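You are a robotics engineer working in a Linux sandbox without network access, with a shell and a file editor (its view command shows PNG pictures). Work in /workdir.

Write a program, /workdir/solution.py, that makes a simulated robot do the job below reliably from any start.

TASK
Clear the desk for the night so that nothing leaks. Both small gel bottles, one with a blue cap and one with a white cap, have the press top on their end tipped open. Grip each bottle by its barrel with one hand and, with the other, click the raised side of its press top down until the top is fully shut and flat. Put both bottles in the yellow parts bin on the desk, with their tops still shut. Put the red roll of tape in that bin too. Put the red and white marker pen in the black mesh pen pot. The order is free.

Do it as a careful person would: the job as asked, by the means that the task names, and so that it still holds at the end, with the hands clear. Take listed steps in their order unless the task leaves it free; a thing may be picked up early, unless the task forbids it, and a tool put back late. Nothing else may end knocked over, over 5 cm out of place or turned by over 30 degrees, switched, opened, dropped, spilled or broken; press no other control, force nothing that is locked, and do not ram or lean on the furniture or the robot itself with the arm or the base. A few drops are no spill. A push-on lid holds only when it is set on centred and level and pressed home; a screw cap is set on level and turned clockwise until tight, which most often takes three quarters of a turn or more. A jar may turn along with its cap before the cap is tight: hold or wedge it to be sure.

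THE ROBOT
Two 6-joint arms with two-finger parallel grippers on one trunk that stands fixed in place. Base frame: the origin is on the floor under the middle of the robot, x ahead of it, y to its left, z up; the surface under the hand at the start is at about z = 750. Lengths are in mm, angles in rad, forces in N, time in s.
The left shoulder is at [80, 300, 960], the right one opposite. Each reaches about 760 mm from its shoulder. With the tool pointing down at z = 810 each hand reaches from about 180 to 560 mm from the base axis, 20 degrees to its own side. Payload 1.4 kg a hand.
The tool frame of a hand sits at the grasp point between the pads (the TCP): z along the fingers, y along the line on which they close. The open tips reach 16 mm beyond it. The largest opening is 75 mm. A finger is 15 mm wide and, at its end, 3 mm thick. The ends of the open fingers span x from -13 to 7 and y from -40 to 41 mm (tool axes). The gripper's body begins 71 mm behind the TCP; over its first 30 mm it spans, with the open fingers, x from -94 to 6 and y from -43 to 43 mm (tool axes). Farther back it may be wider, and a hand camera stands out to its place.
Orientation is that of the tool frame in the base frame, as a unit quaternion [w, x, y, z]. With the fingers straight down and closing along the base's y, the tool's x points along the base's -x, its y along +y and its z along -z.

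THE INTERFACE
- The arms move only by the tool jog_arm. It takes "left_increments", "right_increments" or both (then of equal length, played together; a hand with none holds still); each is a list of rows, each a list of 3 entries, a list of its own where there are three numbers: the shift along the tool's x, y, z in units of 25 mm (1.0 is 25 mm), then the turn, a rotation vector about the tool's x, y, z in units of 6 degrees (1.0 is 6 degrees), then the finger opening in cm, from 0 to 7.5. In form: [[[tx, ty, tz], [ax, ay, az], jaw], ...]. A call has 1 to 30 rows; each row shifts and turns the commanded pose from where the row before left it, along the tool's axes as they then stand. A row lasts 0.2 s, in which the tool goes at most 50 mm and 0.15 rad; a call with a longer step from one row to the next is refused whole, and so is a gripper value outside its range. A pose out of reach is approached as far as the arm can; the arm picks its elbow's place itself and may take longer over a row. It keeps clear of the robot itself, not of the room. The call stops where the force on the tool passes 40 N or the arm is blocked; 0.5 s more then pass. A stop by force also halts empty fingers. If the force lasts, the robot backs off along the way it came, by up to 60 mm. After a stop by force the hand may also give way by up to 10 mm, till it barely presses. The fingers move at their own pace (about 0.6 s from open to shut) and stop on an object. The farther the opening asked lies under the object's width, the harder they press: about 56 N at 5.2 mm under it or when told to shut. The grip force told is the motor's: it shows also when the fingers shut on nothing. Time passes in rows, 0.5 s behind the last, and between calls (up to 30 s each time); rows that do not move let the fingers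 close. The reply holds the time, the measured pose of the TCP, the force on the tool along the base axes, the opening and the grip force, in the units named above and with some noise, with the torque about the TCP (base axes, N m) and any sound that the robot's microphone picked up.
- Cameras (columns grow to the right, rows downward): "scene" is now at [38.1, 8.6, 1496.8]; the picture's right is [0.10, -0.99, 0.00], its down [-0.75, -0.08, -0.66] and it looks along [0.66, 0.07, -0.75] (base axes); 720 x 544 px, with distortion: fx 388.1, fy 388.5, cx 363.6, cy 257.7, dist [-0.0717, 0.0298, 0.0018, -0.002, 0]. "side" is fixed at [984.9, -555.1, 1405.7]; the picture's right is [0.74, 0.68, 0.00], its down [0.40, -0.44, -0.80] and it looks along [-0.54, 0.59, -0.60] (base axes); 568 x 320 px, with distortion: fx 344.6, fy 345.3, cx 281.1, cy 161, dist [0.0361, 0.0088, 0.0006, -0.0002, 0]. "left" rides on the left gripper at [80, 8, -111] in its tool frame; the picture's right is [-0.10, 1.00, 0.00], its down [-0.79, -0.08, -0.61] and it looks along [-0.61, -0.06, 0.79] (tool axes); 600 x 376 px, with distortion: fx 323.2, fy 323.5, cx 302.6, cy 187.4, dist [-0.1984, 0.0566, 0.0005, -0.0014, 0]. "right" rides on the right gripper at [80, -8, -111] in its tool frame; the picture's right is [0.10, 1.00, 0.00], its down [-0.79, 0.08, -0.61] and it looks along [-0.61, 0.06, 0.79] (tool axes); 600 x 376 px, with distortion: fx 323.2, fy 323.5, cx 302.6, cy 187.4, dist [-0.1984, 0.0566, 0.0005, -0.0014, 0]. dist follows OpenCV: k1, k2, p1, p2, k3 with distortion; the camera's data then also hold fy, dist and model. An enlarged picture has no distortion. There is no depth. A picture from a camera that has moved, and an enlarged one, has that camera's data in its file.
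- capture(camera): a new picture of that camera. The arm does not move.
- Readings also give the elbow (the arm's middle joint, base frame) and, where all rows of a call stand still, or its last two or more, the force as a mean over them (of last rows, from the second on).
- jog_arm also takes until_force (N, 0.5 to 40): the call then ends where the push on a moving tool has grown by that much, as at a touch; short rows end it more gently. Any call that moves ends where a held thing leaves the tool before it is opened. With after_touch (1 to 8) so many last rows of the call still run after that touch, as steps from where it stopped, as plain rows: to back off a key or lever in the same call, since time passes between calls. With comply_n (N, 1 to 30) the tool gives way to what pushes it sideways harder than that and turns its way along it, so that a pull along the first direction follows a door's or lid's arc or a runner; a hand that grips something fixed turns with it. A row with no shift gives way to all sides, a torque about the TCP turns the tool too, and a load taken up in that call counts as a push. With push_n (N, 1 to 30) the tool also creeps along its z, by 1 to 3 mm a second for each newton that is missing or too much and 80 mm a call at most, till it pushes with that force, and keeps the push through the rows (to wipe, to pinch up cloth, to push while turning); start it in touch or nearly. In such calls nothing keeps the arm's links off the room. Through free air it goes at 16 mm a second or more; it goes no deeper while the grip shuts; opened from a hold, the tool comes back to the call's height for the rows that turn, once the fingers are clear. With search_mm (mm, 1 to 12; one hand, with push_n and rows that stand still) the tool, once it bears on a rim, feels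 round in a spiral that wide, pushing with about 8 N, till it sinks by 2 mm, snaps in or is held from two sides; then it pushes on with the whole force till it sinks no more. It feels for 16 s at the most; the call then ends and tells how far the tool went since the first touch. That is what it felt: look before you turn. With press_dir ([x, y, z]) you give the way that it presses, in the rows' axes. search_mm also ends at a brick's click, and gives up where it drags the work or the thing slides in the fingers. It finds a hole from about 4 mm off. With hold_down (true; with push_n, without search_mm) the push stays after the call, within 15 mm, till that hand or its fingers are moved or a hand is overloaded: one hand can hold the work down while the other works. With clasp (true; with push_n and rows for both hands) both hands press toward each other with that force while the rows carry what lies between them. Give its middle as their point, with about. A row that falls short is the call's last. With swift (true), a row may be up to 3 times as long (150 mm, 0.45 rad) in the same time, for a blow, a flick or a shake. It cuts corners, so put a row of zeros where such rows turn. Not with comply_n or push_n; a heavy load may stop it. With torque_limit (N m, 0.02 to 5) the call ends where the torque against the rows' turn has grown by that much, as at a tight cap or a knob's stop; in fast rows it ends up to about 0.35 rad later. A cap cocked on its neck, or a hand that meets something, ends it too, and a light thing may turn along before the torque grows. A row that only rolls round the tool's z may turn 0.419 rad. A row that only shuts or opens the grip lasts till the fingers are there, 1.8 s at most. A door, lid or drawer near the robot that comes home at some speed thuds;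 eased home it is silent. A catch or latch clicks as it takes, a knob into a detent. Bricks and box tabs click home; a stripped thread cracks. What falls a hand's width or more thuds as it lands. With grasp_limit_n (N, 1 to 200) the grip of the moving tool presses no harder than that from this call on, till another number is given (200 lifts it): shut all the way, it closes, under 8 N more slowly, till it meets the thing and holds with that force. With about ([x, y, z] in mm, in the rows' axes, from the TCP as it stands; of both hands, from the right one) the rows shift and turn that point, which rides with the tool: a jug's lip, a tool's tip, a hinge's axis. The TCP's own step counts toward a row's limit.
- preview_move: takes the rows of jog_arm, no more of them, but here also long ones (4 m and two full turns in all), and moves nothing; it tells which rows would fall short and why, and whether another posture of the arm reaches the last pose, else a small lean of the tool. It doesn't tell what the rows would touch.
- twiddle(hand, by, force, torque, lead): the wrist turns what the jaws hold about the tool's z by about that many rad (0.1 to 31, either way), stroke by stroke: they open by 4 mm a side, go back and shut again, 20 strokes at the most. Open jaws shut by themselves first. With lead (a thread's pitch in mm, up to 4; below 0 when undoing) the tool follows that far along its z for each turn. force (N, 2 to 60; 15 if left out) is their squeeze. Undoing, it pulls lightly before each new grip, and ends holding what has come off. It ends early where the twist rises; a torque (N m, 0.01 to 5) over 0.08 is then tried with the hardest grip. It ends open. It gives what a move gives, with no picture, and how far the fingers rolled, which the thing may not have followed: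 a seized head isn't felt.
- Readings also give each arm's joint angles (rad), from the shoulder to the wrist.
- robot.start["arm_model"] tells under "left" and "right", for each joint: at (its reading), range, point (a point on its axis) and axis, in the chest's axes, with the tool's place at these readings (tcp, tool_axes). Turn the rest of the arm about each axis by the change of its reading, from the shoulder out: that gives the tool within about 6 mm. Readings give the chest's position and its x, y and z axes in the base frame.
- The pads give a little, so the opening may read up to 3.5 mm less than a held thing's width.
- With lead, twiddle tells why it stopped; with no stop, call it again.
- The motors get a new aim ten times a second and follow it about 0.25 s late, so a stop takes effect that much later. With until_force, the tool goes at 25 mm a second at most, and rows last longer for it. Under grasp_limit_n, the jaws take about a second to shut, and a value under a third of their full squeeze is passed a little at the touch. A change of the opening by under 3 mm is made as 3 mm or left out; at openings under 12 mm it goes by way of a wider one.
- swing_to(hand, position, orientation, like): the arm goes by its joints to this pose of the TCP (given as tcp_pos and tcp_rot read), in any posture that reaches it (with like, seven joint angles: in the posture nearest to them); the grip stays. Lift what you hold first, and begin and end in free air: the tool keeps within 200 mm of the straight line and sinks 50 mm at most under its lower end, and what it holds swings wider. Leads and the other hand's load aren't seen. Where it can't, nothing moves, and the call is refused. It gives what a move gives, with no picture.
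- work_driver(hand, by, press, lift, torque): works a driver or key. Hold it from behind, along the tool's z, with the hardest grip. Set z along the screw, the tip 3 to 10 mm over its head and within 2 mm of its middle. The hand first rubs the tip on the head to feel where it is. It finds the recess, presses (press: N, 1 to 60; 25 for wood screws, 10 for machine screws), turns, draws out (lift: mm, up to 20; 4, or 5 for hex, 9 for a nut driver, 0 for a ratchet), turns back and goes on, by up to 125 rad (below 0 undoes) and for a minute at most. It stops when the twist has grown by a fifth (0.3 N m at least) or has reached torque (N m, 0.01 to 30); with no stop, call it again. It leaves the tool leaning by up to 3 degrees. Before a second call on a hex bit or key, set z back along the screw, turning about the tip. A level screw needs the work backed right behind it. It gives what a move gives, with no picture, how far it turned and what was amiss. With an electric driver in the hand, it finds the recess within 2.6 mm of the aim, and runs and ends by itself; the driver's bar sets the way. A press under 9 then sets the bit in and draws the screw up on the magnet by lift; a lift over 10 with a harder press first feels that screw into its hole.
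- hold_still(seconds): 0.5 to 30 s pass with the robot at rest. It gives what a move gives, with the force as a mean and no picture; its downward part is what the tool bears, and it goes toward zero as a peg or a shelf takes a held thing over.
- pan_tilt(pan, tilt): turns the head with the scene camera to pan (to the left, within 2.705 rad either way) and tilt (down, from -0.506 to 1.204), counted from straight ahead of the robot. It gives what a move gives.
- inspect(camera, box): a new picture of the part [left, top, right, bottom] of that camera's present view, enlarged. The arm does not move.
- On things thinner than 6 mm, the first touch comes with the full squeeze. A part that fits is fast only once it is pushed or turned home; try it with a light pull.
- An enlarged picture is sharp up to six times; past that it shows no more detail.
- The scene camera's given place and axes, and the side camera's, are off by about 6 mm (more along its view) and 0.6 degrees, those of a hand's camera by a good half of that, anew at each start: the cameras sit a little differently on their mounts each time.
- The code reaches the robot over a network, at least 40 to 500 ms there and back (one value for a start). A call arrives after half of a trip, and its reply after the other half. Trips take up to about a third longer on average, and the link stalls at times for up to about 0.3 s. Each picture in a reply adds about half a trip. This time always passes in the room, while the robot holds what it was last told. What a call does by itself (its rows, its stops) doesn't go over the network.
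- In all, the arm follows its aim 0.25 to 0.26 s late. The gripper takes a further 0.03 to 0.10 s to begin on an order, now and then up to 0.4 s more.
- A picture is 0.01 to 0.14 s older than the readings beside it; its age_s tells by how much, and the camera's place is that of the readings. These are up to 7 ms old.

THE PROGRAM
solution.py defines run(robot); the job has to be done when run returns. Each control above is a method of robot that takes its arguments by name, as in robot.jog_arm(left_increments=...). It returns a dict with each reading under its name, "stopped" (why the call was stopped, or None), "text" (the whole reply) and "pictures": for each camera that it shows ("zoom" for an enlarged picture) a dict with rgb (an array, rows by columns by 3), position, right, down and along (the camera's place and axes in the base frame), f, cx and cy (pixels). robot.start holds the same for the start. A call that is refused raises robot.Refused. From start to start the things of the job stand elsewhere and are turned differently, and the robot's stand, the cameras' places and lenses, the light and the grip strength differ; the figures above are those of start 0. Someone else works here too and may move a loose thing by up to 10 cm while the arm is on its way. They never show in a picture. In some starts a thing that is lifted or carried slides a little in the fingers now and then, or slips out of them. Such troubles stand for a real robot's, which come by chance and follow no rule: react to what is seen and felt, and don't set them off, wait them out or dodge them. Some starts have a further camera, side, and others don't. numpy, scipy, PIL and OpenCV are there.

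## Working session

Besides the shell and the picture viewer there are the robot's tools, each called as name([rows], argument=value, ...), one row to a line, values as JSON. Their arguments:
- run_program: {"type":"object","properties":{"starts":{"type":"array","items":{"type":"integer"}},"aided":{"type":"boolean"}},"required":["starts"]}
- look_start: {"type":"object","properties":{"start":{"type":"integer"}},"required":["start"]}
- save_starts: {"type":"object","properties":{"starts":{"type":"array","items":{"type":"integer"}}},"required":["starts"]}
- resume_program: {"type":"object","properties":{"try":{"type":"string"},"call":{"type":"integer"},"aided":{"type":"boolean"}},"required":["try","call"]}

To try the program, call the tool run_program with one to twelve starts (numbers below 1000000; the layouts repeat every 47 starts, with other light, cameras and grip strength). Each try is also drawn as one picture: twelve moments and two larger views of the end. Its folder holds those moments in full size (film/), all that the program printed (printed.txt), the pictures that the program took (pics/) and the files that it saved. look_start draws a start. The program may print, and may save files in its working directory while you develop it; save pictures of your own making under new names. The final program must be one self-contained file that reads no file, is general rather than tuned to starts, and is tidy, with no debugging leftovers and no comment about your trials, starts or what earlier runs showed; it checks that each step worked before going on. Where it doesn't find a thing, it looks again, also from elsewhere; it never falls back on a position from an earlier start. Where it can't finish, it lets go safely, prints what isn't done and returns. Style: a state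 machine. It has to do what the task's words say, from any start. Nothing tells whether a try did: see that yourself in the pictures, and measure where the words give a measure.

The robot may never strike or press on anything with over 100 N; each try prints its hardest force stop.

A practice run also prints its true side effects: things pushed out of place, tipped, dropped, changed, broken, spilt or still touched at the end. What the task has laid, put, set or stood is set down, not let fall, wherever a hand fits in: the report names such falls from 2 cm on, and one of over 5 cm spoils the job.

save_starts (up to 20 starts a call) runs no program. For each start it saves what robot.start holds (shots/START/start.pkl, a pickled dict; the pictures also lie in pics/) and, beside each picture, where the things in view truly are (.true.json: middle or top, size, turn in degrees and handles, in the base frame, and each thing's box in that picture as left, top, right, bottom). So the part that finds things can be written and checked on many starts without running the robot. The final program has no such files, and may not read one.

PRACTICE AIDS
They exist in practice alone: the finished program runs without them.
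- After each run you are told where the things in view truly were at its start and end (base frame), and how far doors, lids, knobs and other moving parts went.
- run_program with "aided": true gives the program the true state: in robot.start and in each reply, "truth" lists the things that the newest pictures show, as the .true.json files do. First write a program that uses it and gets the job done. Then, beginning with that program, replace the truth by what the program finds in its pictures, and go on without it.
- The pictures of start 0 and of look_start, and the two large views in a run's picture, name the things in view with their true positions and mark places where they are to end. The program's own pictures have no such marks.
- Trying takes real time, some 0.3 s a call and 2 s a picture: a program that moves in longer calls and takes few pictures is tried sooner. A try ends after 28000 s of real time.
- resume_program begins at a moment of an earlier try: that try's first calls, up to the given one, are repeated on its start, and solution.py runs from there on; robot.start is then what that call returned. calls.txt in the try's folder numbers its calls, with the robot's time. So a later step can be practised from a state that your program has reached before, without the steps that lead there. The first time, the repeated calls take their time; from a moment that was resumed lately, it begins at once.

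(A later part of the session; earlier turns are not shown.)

View /workdir/view/a.png

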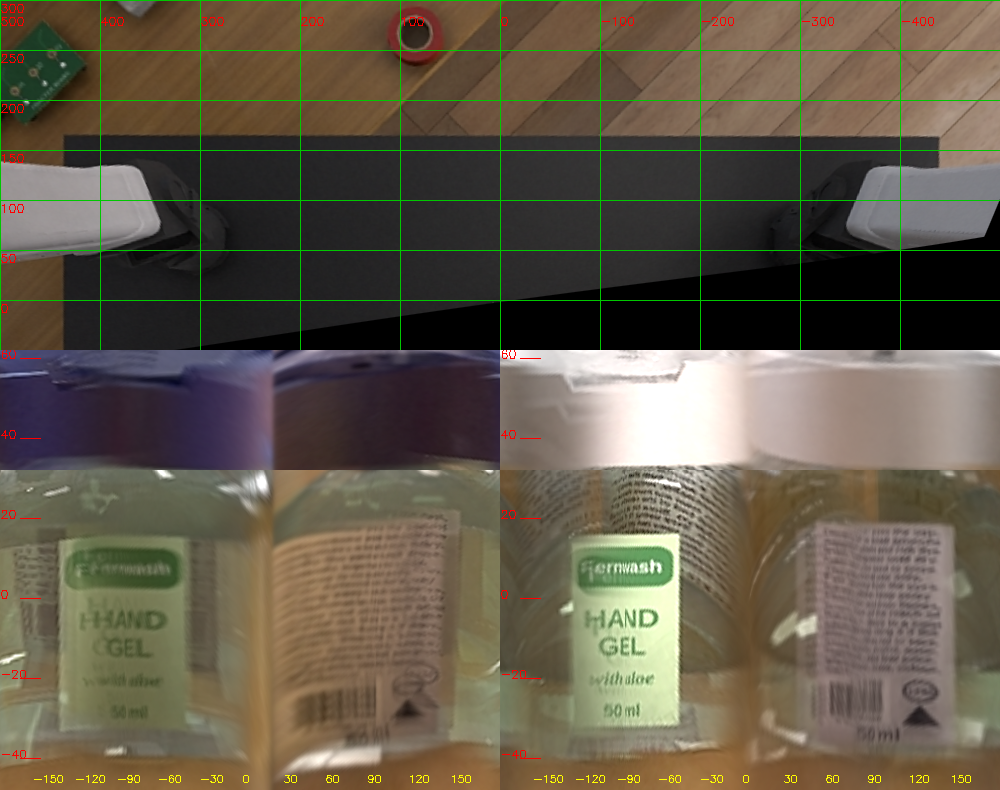

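```bash
cd /workdir; ls; ls dev runs; wc -l dev/*.py
```

```text
dev
pics
runs
shots
solution.py
start0
view
dev:
X.pkl
camerr.py
colstat.py
common.py
e2.py
e3.py
e4.py
e5.py
feas.py
grid.py
kin.py
mont.py
mv.py
pose_12left.pkl
pose_12right.pkl
pose_3left.pkl
pose_3right.pkl
pose_43left.pkl
recs.pkl
summ.py
t1.py
t2.py
t3.py
t4.py
vis0.py

runs:
004_start0
005_start5
006_start0
007_start22
008_start12
008_start3
008_start43
009_start1
   52 dev/camerr.py
   31 dev/colstat.py
    7 dev/common.py
   34 dev/e2.py
   20 dev/e3.py
   43 dev/e4.py
   37 dev/e5.py
   56 dev/feas.py
   21 dev/grid.py
   44 dev/kin.py
   11 dev/mont.py
   35 dev/mv.py
   13 dev/summ.py
   13 dev/t1.py
   43 dev/t2.py
   63 dev/t3.py
   34 dev/t4.py
   99 dev/vis0.py
  656 total
```

```bash
cd /workdir; cat dev/kin.py dev/mv.py dev/common.py
```

```text
import math
import numpy as np
from scipy.spatial.transform import Rotation as Ro
SIDE={'left':1.0,'right':-1.0}
UP=np.array([0,0,1.0])
L1,L2,L3,L4,OFF,BEND=264.0,252.3,74.0,166.3,44.1,0.240
LIM=np.array([[-2.58,3.01],[-1.535,2.059],[0.24,3.054],[-1.535,1.535],[0.035,3.106],[-2.059,2.059]])
def unit(v): v=np.asarray(v,float); return v/np.linalg.norm(v,axis=-1,keepdims=True)
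def ik(hand,p,R):
    """vectorised: p (...,3), R (...,3,3) -> q (...,6), ok, W, P5, elbow"""
    s=SIDE[hand]; x,y,z=R[...,:,0],R[...,:,1],R[...,:,2]
    P5=p-L4*z-OFF*x
    base=np.array([60,300*s,960.0])
    d=P5-base
    az=np.arctan2(d[...,1],d[...,0])
    e=np.stack([np.cos(az),np.sin(az),0*az],-1); n=np.stack([-np.sin(az),np.cos(az),0*az],-1)
    zr,zn,zz=(z*e).sum(-1),(z*n).sum(-1),z[...,2]
    th=np.arctan2(zr,zz); th=np.where(th<-1.0,th+2*np.pi,th)
    r=np.hypot(d[...,0],d[...,1])-20-L3*np.sin(th); h=d[...,2]-L3*np.cos(th)
    D=np.hypot(r,h)
    c=(D*D-L1*L1-L2*L2)/(2*L1*L2)
    b=np.arccos(np.clip(c,-1,1))
    q2=np.arctan2(r,h)-np.arctan2(L2*np.sin(b),L1+L2*np.cos(b))
    q3=b+BEND; q4=th-q2-q3
    q5=np.pi/2+s*np.arcsin(np.clip(zn,-1,1))
    x0=e*np.cos(th)[...,None]-UP*np.sin(th)[...,None]
    q6=s*np.arctan2((y*x0).sum(-1),(x*x0).sum(-1))
    q=np.stack([-s*az,q2,q3,q4,q5,q6],-1)
    return q,D
def fk(hand,q):
    s=SIDE[hand]; az=-s*q[0]
    e=np.array([math.cos(az),math.sin(az),0]); n=np.array([-math.sin(az),math.cos(az),0])
    def dirn(a): return e*math.sin(a)+UP*math.cos(a)
    S=np.array([60,300*s,960.0])+20*e
    E=S+L1*dirn(q[1]); W=E+L2*dirn(q[1]+q[2]-BEND); th=q[1]+q[2]+q[3]
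    P5=W+L3*dirn(th); a=s*(q[4]-np.pi/2)
    z=dirn(th)*math.cos(a)+n*math.sin(a); x0=dirn(th+np.pi/2); y0=np.cross(z,x0)
    r=s*q[5]; x=x0*math.cos(r)-y0*math.sin(r); y=np.cross(z,x)
    return P5+L4*z+OFF*x,np.stack([x,y,z],1)
def q2R(q): return Ro.from_quat([q[1],q[2],q[3],q[0]]).as_matrix()
def R2q(R): x,y,z,w=Ro.from_matrix(R).as_quat(); return [float(w),float(x),float(y),float(z)]
def toolR(az,pitch,roll=0.0):
    """deg; tool pointing down pitched toward azimuth az, then rolled about own z"""
    return (Ro.from_euler('z',az,degrees=True)*Ro.from_euler('y',180-pitch,degrees=True)*Ro.from_euler('z',roll,degrees=True)).as_matrix()
class A:
    def __init__(s,robot,hand):
        s.robot,s.hand=robot,hand; s.r=robot.start
        s.p,s.R=s.meas(); s.jaw=7.5
    def meas(s): return np.array(s.r[s.hand+'_tcp_pos']),q2R(s.r[s.hand+'_tcp_rot'])
    def rows(s,p,R,step=40,n=None):
        rv=Ro.from_matrix(s.R.T@R).as_rotvec()
        n=n or max(1,int(np.ceil(max(np.linalg.norm(p-s.p)/step,np.linalg.norm(rv)/0.13))))
        rows=[];Rc=s.R
        for i in range(n):
            rows.append([(Rc.T@(p-s.p)/n/25).tolist(),(np.degrees(rv)/n/6).tolist(),s.jaw]); Rc=Rc@Ro.from_rotvec(rv/n).as_matrix()
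        return rows
    def go(s,p,R=None,step=40,settle=2,**k):
        p=np.array(p,float); R=s.R if R is None else R
        rows=s.rows(p,R,step)+[[[0,0,0],[0,0,0],s.jaw]]*settle
        for i in range(0,len(rows),30):
            s.r=s.robot.jog_arm(**{s.hand+'_increments':rows[i:i+30]},**k)
        s.p,s.R=p,R
        if s.r['stopped']: print('STOP',s.r['stopped']); s.p,s.R=s.meas()
        return s.r
    def grip(s,j,**k):
        s.jaw=j; s.r=s.robot.jog_arm(**{s.hand+'_increments':[[[0,0,0],[0,0,0],j]]*2},**k); return s.r
    def err(s):
        p,R=s.meas(); return (p-s.p).round(1),np.degrees(Ro.from_matrix(R@s.R.T).as_rotvec()).round(1)
def proj(c,P):
    d=np.asarray(P,float)-c['position']; x=d@c['right']/(d@c['along']); y=d@c['down']/(d@c['along'])
    if 'dist' in c:
        k1,k2,p1,p2,k3=c['dist']; r2=x*x+y*y; f=1+k1*r2+k2*r2*r2+k3*r2**3
        x,y=x*f+2*p1*x*y+p2*(r2+2*x*x),y*f+p1*(r2+2*y*y)+2*p2*x*y
    return np.stack([c['cx']+c['f']*x,c['cy']+c.get('fy',c['f'])*y],-1)
def zoom(robot,cam,c,P,half):
    u,v=proj(c,P); H,W=c['rgb'].shape[:2]; hv=half*H/W
    u=min(max(u,half),W-half); v=min(max(v,hv),H-hv)
    return robot.inspect(camera=cam,box=[int(u-half),int(v-hv),int(u+half),int(v+hv)])['pictures']['zoom']
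def TH(r): return {t['name']:t for t in r['truth']}
import json,glob,pickle,os,numpy as np
def truth(n):
    th={}
    for f in glob.glob(f'/workdir/shots/{n}/pics/*.true.json'):
        for t in json.load(open(f))['things']: th[t['name']]=t
    return th
def start(n): return pickle.load(open(f'/workdir/shots/{n}/start.pkl','rb'))
```

```bash
cd /workdir; cat dev/vis0.py dev/t2.py dev/t3.py
```

```text
import sys,pickle; sys.path.insert(0,'/workdir/dev')
from kin import *
import cv2, copy
from scipy.optimize import least_squares
from scipy.ndimage import map_coordinates
def ramp(x,a,b): return np.clip((x-a)/(b-a),0,1)
class View:
    def __init__(s,pic):
        s.rgb=pic['rgb']; s.h,s.w=s.rgb.shape[:2]
        s.pos=np.array(pic['position'],float)
        s.R=Ro.from_matrix(np.stack([pic['right'],pic['down'],pic['along']],1)).as_matrix()
        s.f=np.array([pic['f'],pic.get('fy',pic['f'])]); s.c=np.array([pic['cx'],pic['cy']])
        s.dist=np.array(pic['dist'],float) if 'dist' in pic else None
        s.maps={}
    def moved(s,x):
        v=copy.copy(s); v.pos=s.pos+x[:3]; v.R=Ro.from_rotvec(x[3:]).as_matrix()@s.R; return v
    def project(s,P):
        d=(np.asarray(P,float)-s.pos)@s.R; z=np.maximum(d[...,2],1.0); x,y=d[...,0]/z,d[...,1]/z
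        if s.dist is not None:
            k1,k2,p1,p2,k3=s.dist; r2=np.minimum(x*x+y*y,3.0); f=1+k1*r2+k2*r2*r2+k3*r2**3
            x,y=x*f+2*p1*x*y+p2*(r2+2*x*x),y*f+p1*(r2+2*y*y)+2*p2*x*y
        return np.stack([x,y],-1)*s.f+s.c
    def colour(s,name):
        if not s.maps:
            hsv=cv2.cvtColor(cv2.GaussianBlur(s.rgb.astype(np.float32)/255,(0,0),0.8),cv2.COLOR_RGB2HSV)
            h,sa,v=(hsv[...,0]+60)%360-60,hsv[...,1],hsv[...,2]
            m=s.maps
            m['red']=ramp(h,20,10)*ramp(h,-40,-25)*ramp(sa,.25,.42)*ramp(v,.08,.14)
            m['yellow']=ramp(sa*h/60,.34,.46)*ramp(h,33,38)*ramp(h,70,60)*ramp(v,.1,.16)
            m['blue']=ramp(h,215,230)*ramp(h,299,280)*ramp(sa,.12,.26)
            m['white']=ramp(sa,.36,.2)*ramp(v,.22,.32)
            m['dark']=ramp(sa,.45,.25)*ramp(v,.34,.24)
            m['green']=ramp(h,50,65)*ramp(h,170,150)*ramp(sa,.08,.16)
        return s.maps[name]
    def sample(s,img,uv): return map_coordinates(img,[uv[...,1],uv[...,0]],order=1,mode='nearest')
def rings(*rz,n=32,squash=1.0):
    a=np.arange(n)*2*np.pi/n
    return np.vstack([np.c_[r*np.cos(a),r*squash*np.sin(a),np.full(n,z)] for r,z in rz])
def block(x0,x1,y0,y1,z0,z1): return np.array([[x,y,z] for x in(x0,x1) for y in (y0,y1) for z in (z0,z1)],float)
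def outline(view,parts,p,R,step=6):
    """contour samples: object-frame points, image normals, colour"""
    hulls=[]
    for P,col in parts:
        uv=view.project(P@R.T+p).astype(np.float32); i=cv2.convexHull(uv,returnPoints=False)[:,0]; hulls.append((P[i],uv[i],col))
    out=[]
    for k,(P,uv,col) in enumerate(hulls):
        P=np.vstack([P,P[:1]]); uv=np.vstack([uv,uv[:1]]); seg=np.diff(uv,axis=0); ln=np.linalg.norm(seg,axis=1)+1e-9; cum=np.r_[0,np.cumsum(ln)]
        t=np.linspace(0,cum[-1],int(np.clip(cum[-1]/step,12,120)),endpoint=False); j=np.searchsorted(cum,t,side='right')-1
        Q=P[j]+(P[j+1]-P[j])*((t-cum[j])/ln[j])[:,None]; nrm=np.c_[seg[j,1],-seg[j,0]]/ln[j,None]
        q=view.project(Q@R.T+p); keep=(q>3).all(1)&(q[:,0]<view.w-4)&(q[:,1]<view.h-4)
        for m,(_,o,c2) in enumerate(hulls):
            if m!=k and c2==col:
                e=np.roll(o,-1,0)-o; en=unit(np.c_[e[:,1],-e[:,0]]+1e-9)
                keep&=(((q+2*nrm)[:,None]-o)*en).sum(-1).max(1)>0
        out.append((Q[keep],nrm[keep],col))
    return out
def match(view,parts,p,R,reach,hide=None):
    Qs,Ns,Ts,Ws=[],[],[],[]; total=0
    for Q,nrm,col in outline(view,parts,p,R):
        if not len(Q): continue
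        w=3; off=np.arange(-reach-w,reach+w+1); uv=view.project(Q@R.T+p)
        prof=view.sample(view.colour(col),uv[:,None]+nrm[:,None]*off[None,:,None])
        k=np.r_[np.ones(w),0,-np.ones(w)]/w
        resp=np.lib.stride_tricks.sliding_window_view(prof,2*w+1,axis=1)@k
        i=np.argmax(resp*(1-0.3*np.abs(off[w:-w])/reach),1); r=np.arange(len(i)); best=resp[r,i]
        win=prof[r[:,None],i[:,None]+np.arange(2*w+1)]; d=np.maximum(-np.diff(win,axis=1),0)**2
        sub=(d*(np.arange(2*w)-w+0.5)).sum(1)/(d.sum(1)+1e-9)
        T=uv+nrm*(i-reach+sub)[:,None]; vis=np.ones(len(Q),bool)
        if hide is not None: vis=view.sample(hide,uv)<.5
        ok=(best>0.3)&vis; total+=vis.sum()
        if hide is not None: ok&=view.sample(hide,T)<.5
        Qs.append(Q[ok]);Ns.append(nrm[ok]);Ts.append(T[ok]);Ws.append(best[ok])
    if not Qs: return np.zeros((0,3)),np.zeros((0,2)),np.zeros((0,2)),np.zeros(0),0
    return np.vstack(Qs),np.vstack(Ns),np.vstack(Ts),np.concatenate(Ws),total
def along_x(P): return P[:,[2,0,1]]
MODELS={
 'insulating tape':[(rings((31,-9.5),(31,9.5)),'red')],
 'pen pot':[(rings((39,-49),(40,45),(39,49)),'dark')],
 'hand gel bottle':[(rings((11.5,32),(11.5,57)),'blue')],
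 'nearly empty gel bottle':[(rings((11.5,32),(11.5,57)),'white')],
 'marker pen':[(along_x(rings((9,20),(9,60),(7,67.5))),'red'),(along_x(rings((8.2,-59),(8.2,17))),'white'),(along_x(rings((8,-67.5),(8,-59))),'red')],
 'parts bin':[(block(69,72,-117,117,-62.5,62.5),'yellow'),(block(-72,-69,-117,117,-62.5,62.5),'yellow'),(block(-72,72,114,117,-62.5,62.5),'yellow'),(block(-72,72,-117,-114,-62.5,3),'yellow'),(block(-72,72,-117,117,-62.5,-58),'yellow')]}
ZC={'insulating tape':759.5,'pen pot':799,'hand gel bottle':794.5,'nearly empty gel bottle':794.5,'marker pen':759,'parts bin':812.5}
def tpose(t): return np.array(t['centre'][:2]+[ZC[t['name']]]),Ro.from_euler('z',t['yaw'],degrees=True).as_matrix()
def draw(view,items,S=1):
    im=cv2.resize(view.rgb[...,::-1],None,fx=S,fy=S,interpolation=cv2.INTER_CUBIC)
    for parts,p,R in items:
        for Q,n,c in outline(view,parts,p,R,4):
            for u in view.project(Q@R.T+p): cv2.circle(im,tuple(((u+.5)*S-.5).round().astype(int)),1,(0,255,0),-1)
    return im
XS=np.array([1,1,1,.003,.003,.003])
def fitcam(views,items,x0,reaches,hide=None,prior=(20,.1)):
    x=np.array(x0,float)
    for reach in reaches:
        M=[(v,p,R,match(v.moved(x),parts,p,R,reach,hide)) for v,its in zip(views,items) for parts,p,R in its]
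        def res(x):
            return np.concatenate([((v.moved(x).project(Q@R.T+p)-T)*N).sum(1)*W for v,p,R,(Q,N,T,W,_) in M]+[(x[:3]-x0[:3])/prior[0],(x[3:]-x0[3:])/prior[1]])
        s=least_squares(res,x,loss='cauchy',f_scale=max(0.7,reach/5),x_scale=XS,max_nfev=10); x=s.x
    return x,(np.abs(s.fun)<1.5).sum()/max(1,sum(m[3][4] for m in M)),sum(m[3][4] for m in M)
from vis0 import *
np.set_printoptions(precision=1,suppress=True,linewidth=200)
def handparts(jaw):
    out=[]
    for s in (1,-1):
        out.append(np.array([[x,s*(jaw/2+t*k),z] for z,x0,t in ((16,-6,3),(-46,-94,36),(-58,-94,36)) for x in (7,x0) for k in (0,1)],float))
    out.append(block(-94,6,-60,60,-80,-56)); return out
def handmask(v,p,R,jaw,grow):
    m=np.zeros((v.h,v.w),np.uint8)
    for P in handparts(jaw): cv2.fillConvexPoly(m,cv2.convexHull(v.project(P@R.T+p).astype(np.int32)),1)
    return cv2.dilate(m,np.ones((grow,grow))).astype(np.float32)
def models(d):
    capr,capz0,capz1,potr0,potr1,potz,bx0,bx1,byb0,byb1,byf0,byf1,bz,bf,tr,th,mr,mc=d
    def side(s): return np.array([[s*(bx-k),y,z] for bx,ys,z in((bx0,(-byf0,byb0),-62.5),(bx1,(-byf1,byb1),bz)) for y in ys for k in (0,3)])
    back=np.array([[s*bx,y-k,z] for bx,y,z in((bx0,byb0,-62.5),(bx1,byb1,bz)) for s in(1,-1) for k in (0,3)])
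    front=np.array([[s*bx,-y+k,z] for bx,y,z in((bx0,byf0,-62.5),((bx0+bx1)/2,(byf0+byf1)/2,bf)) for s in(1,-1) for k in (0,3)])
    cap=rings((capr,capz0),(capr,capz1))
    return {'insulating tape':[(rings((tr,-9.5),(tr,th)),'red')],'pen pot':[(rings((potr0,-49),(potr0,-42),(potr1,potz-6),(potr1,potz)),'dark')],
     'hand gel bottle':[(cap,'blue')],'nearly empty gel bottle':[(cap,'white')],
     'marker pen':[(along_x(rings((mc,20),(mc,62),(mc-2,67.5))),'red'),(along_x(rings((mr,-59),(mr,17))),'white'),(along_x(rings((mr,-67.5),(mr,-59))),'red')],
     'parts bin':[(side(1),'yellow'),(side(-1),'yellow'),(back,'yellow'),(front,'yellow'),(block(-bx0,bx0,-byf0,byb0,-62.5,-58),'yellow')]}
d0=np.array([11.5,32,57,40,40,49,69,73,114,117,114,117,62.5,3,31,9.5,8.5,9])
if __name__=='__main__':
  M=models(d0); recs=[]
  for n in (3,12,43):
    D=pickle.load(open(f'/workdir/runs/008_start{n}/data.pkl','rb'))
    for o in D['hand']:
        h=o['hand']; p=np.array(o['read'][h+'_tcp_pos']); R=q2R(o['read'][h+'_tcp_rot']); v=View(o['pic']); hide=handmask(v,p,R,75,17)
        th=dict(D['truth']); th.update(o['truth'])
        its=[(M[k],*tpose(th[k])) for k in M if (lambda d:d[2]>60 and np.hypot(d[0],d[1])<1.3*d[2])((tpose(th[k])[0]-v.pos)@v.R)]
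        if len(its)<3: continue
        best=None
        for tr in range(7):
            w=np.random.default_rng(tr).normal(0,.035,3)*(tr>0); x0=np.r_[np.cross(w,v.pos-p),w]
            x,q,N=fitcam([v],[its],x0,[25,15,10,6,4,3],hide,prior=(8,.1))
            if best is None or q>best[1]: best=(x,q,N)
            if q>.6: break
        x,q,N=best
        dR=Ro.from_rotvec(x[3:]).as_matrix(); pt=v.pos+x[:3]+dR@(p-v.pos); qq=np.delete(o['read'][h+'_joint angles'],2)
        if q>.45:
            recs.append(dict(n=n,h=h,q=qq,p=p,R=R,x=x,dp=pt-p,qual=q,N=N,o=o,th=th))
            print(n,h[0],len(its),'%.2f'%q,'q',np.degrees(qq).round().astype(int),'dTCP',pt-p,'tool',R.T@(pt-p),'rot',np.degrees(x[3:]),'tool',np.degrees(R.T@x[3:]))
  pickle.dump(recs,open('recs.pkl','wb'))
from t2 import *
recs=pickle.load(open('recs.pkl','rb'))
def joints(hand,q):
    s=SIDE[hand]; az=-s*q[0]
    e=np.array([math.cos(az),math.sin(az),0]); n=np.array([-math.sin(az),math.cos(az),0])
    def dirn(a): return e*math.sin(a)+UP*math.cos(a)
    B=np.array([60,300*s,960.0]); S=B+20*e
    E=S+L1*dirn(q[1]); W=E+L2*dirn(q[1]+q[2]-BEND); th=q[1]+q[2]+q[3]; P5=W+L3*dirn(th)
    p,R=fk(hand,q)
    pts=[B,S,E,W,P5,P5]; ax=[-s*UP,n,n,n,-s*dirn(th+np.pi/2)*-1,R[:,2]*-s]
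    return pts,ax,p,R
def gtorque(hand,q):
    # d(potential)/dq by finite differences
    def U(q):
        pts,ax,p,R=joints(hand,q)
        return 9.81e-3*(1.3*(pts[1][2]+pts[2][2])/2+1.0*(pts[2][2]+pts[3][2])/2+0.45*(pts[3][2]+pts[4][2])/2+0.9*(p-95*R[:,2]-44*R[:,0])[2])
    return -np.array([(U(q+1e-4*np.eye(6)[i])-U(q))/1e-4 for i in range(6)])
groups=sorted({(r['n'],r['h']) for r in recs})
groups=[g for g in groups if sum((r['n'],r['h'])==g for r in recs)>5]
recs=[r for r in recs if (r['n'],r['h']) in groups]
for r in recs:
    r['qi']=ik(r['h'],r['p'],r['R'])[0]; r['tau']=gtorque(r['h'],r['qi']); r['v']=View(r['o']['pic']); r['z']=View(r['o']['zoom'])
    r['hide']=handmask(r['v'],r['p'],r['R'],75,17); r['zhide']=handmask(r['z'],r['p'],r['R'],75,41)
def campose(r,g,c):
    p,R=fk(r['h'],r['qi']+g[:6]+c[:6]*r['tau']+c[6:12]*np.tanh(r['tau']/.15))
    v=r['v']; ct=r['R'].T@(v.pos-r['p'])+g[6:9]
    return np.r_[p+R@ct-v.pos,Ro.from_matrix(R@Ro.from_rotvec(g[9:12]).as_matrix()@r['R'].T).as_rotvec()]
G=len(groups); ps=np.r_[np.full(6,.05),np.full(3,3.),np.full(3,.005)]
def res0(X):
    out=[]
    for r in recs:
        k=groups.index((r['n'],r['h'])); d=campose(r,X[12*k:12*k+12],np.zeros(12))-r['x']; out.append(d/np.r_[3,3,3,.01,.01,.01]*min(1,r['N']/200))
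    return np.r_[np.concatenate(out),X/np.tile(ps,G)]
X=least_squares(res0,np.zeros(12*G),loss='cauchy',x_scale=np.tile(ps,G)).x
pickle.dump((groups,X),open('X.pkl','wb'))
for k,g in enumerate(groups): print(g,np.degrees(X[12*k:12*k+6]),X[12*k+6:12*k+9],np.degrees(X[12*k+9:12*k+12]))
# full image based refinement, per group
M=models(d0)
for mode in (0,1):
  for k,g in enumerate(groups):
    rs=[r for r in recs if (r['n'],r['h'])==g]; Y=np.r_[X[12*k:12*k+12],np.zeros(12)]
    pr=np.r_[ps,np.full(6,.005 if mode else 1e-7),np.full(6,.01 if mode else 1e-7)]
    for reach in (10,6,4):
        MM=[]
        for r in rs:
            x=campose(r,Y[:12],Y[12:]); L=[]
            for v,hide,s in ((r['v'],r['hide'],1),(r['z'],r['zhide'],2)):
                PP,NN,TT,WW=[],[],[],[]
                for nm in M:
                    p,R=tpose(r['th'][nm]); d=(p-v.pos)@v.R
                    if d[2]<60 or np.hypot(d[0],d[1])>1.3*d[2]: continue
                    Q,N,T,W,_=match(v.moved(x),M[nm],p,R,reach*s,hide); PP.append(Q@R.T+p);NN.append(N);TT.append(T);WW.append(W/s)
                L.append((v,np.vstack(PP),np.vstack(NN),np.vstack(TT),np.concatenate(WW)))
            MM.append((r,L))
        def res(Y):
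            out=[]
            for r,L in MM:
                x=campose(r,Y[:12],Y[12:])
                for v,P,N,T,W in L: out.append(((v.moved(x).project(P)-T)*N).sum(1)*W)
            return np.r_[np.concatenate(out),3*Y/pr]
        s=least_squares(res,Y,loss='cauchy',x_scale=pr,max_nfev=8); Y=s.x
    print(mode,g,'med %.2f'%np.median(np.abs(s.fun)),np.degrees(Y[:6]),Y[6:9],np.degrees(Y[9:12]),*((np.degrees(Y[12:18]).round(2).tolist(),np.degrees(Y[18:])) if mode else ()))
    if mode==1: pickle.dump([(r['n'],r['h'],r['o'],r['th'],campose(r,Y[:12],Y[12:])) for r in rs],open(f'pose_{g[0]}{g[1]}.pkl','wb'))
```

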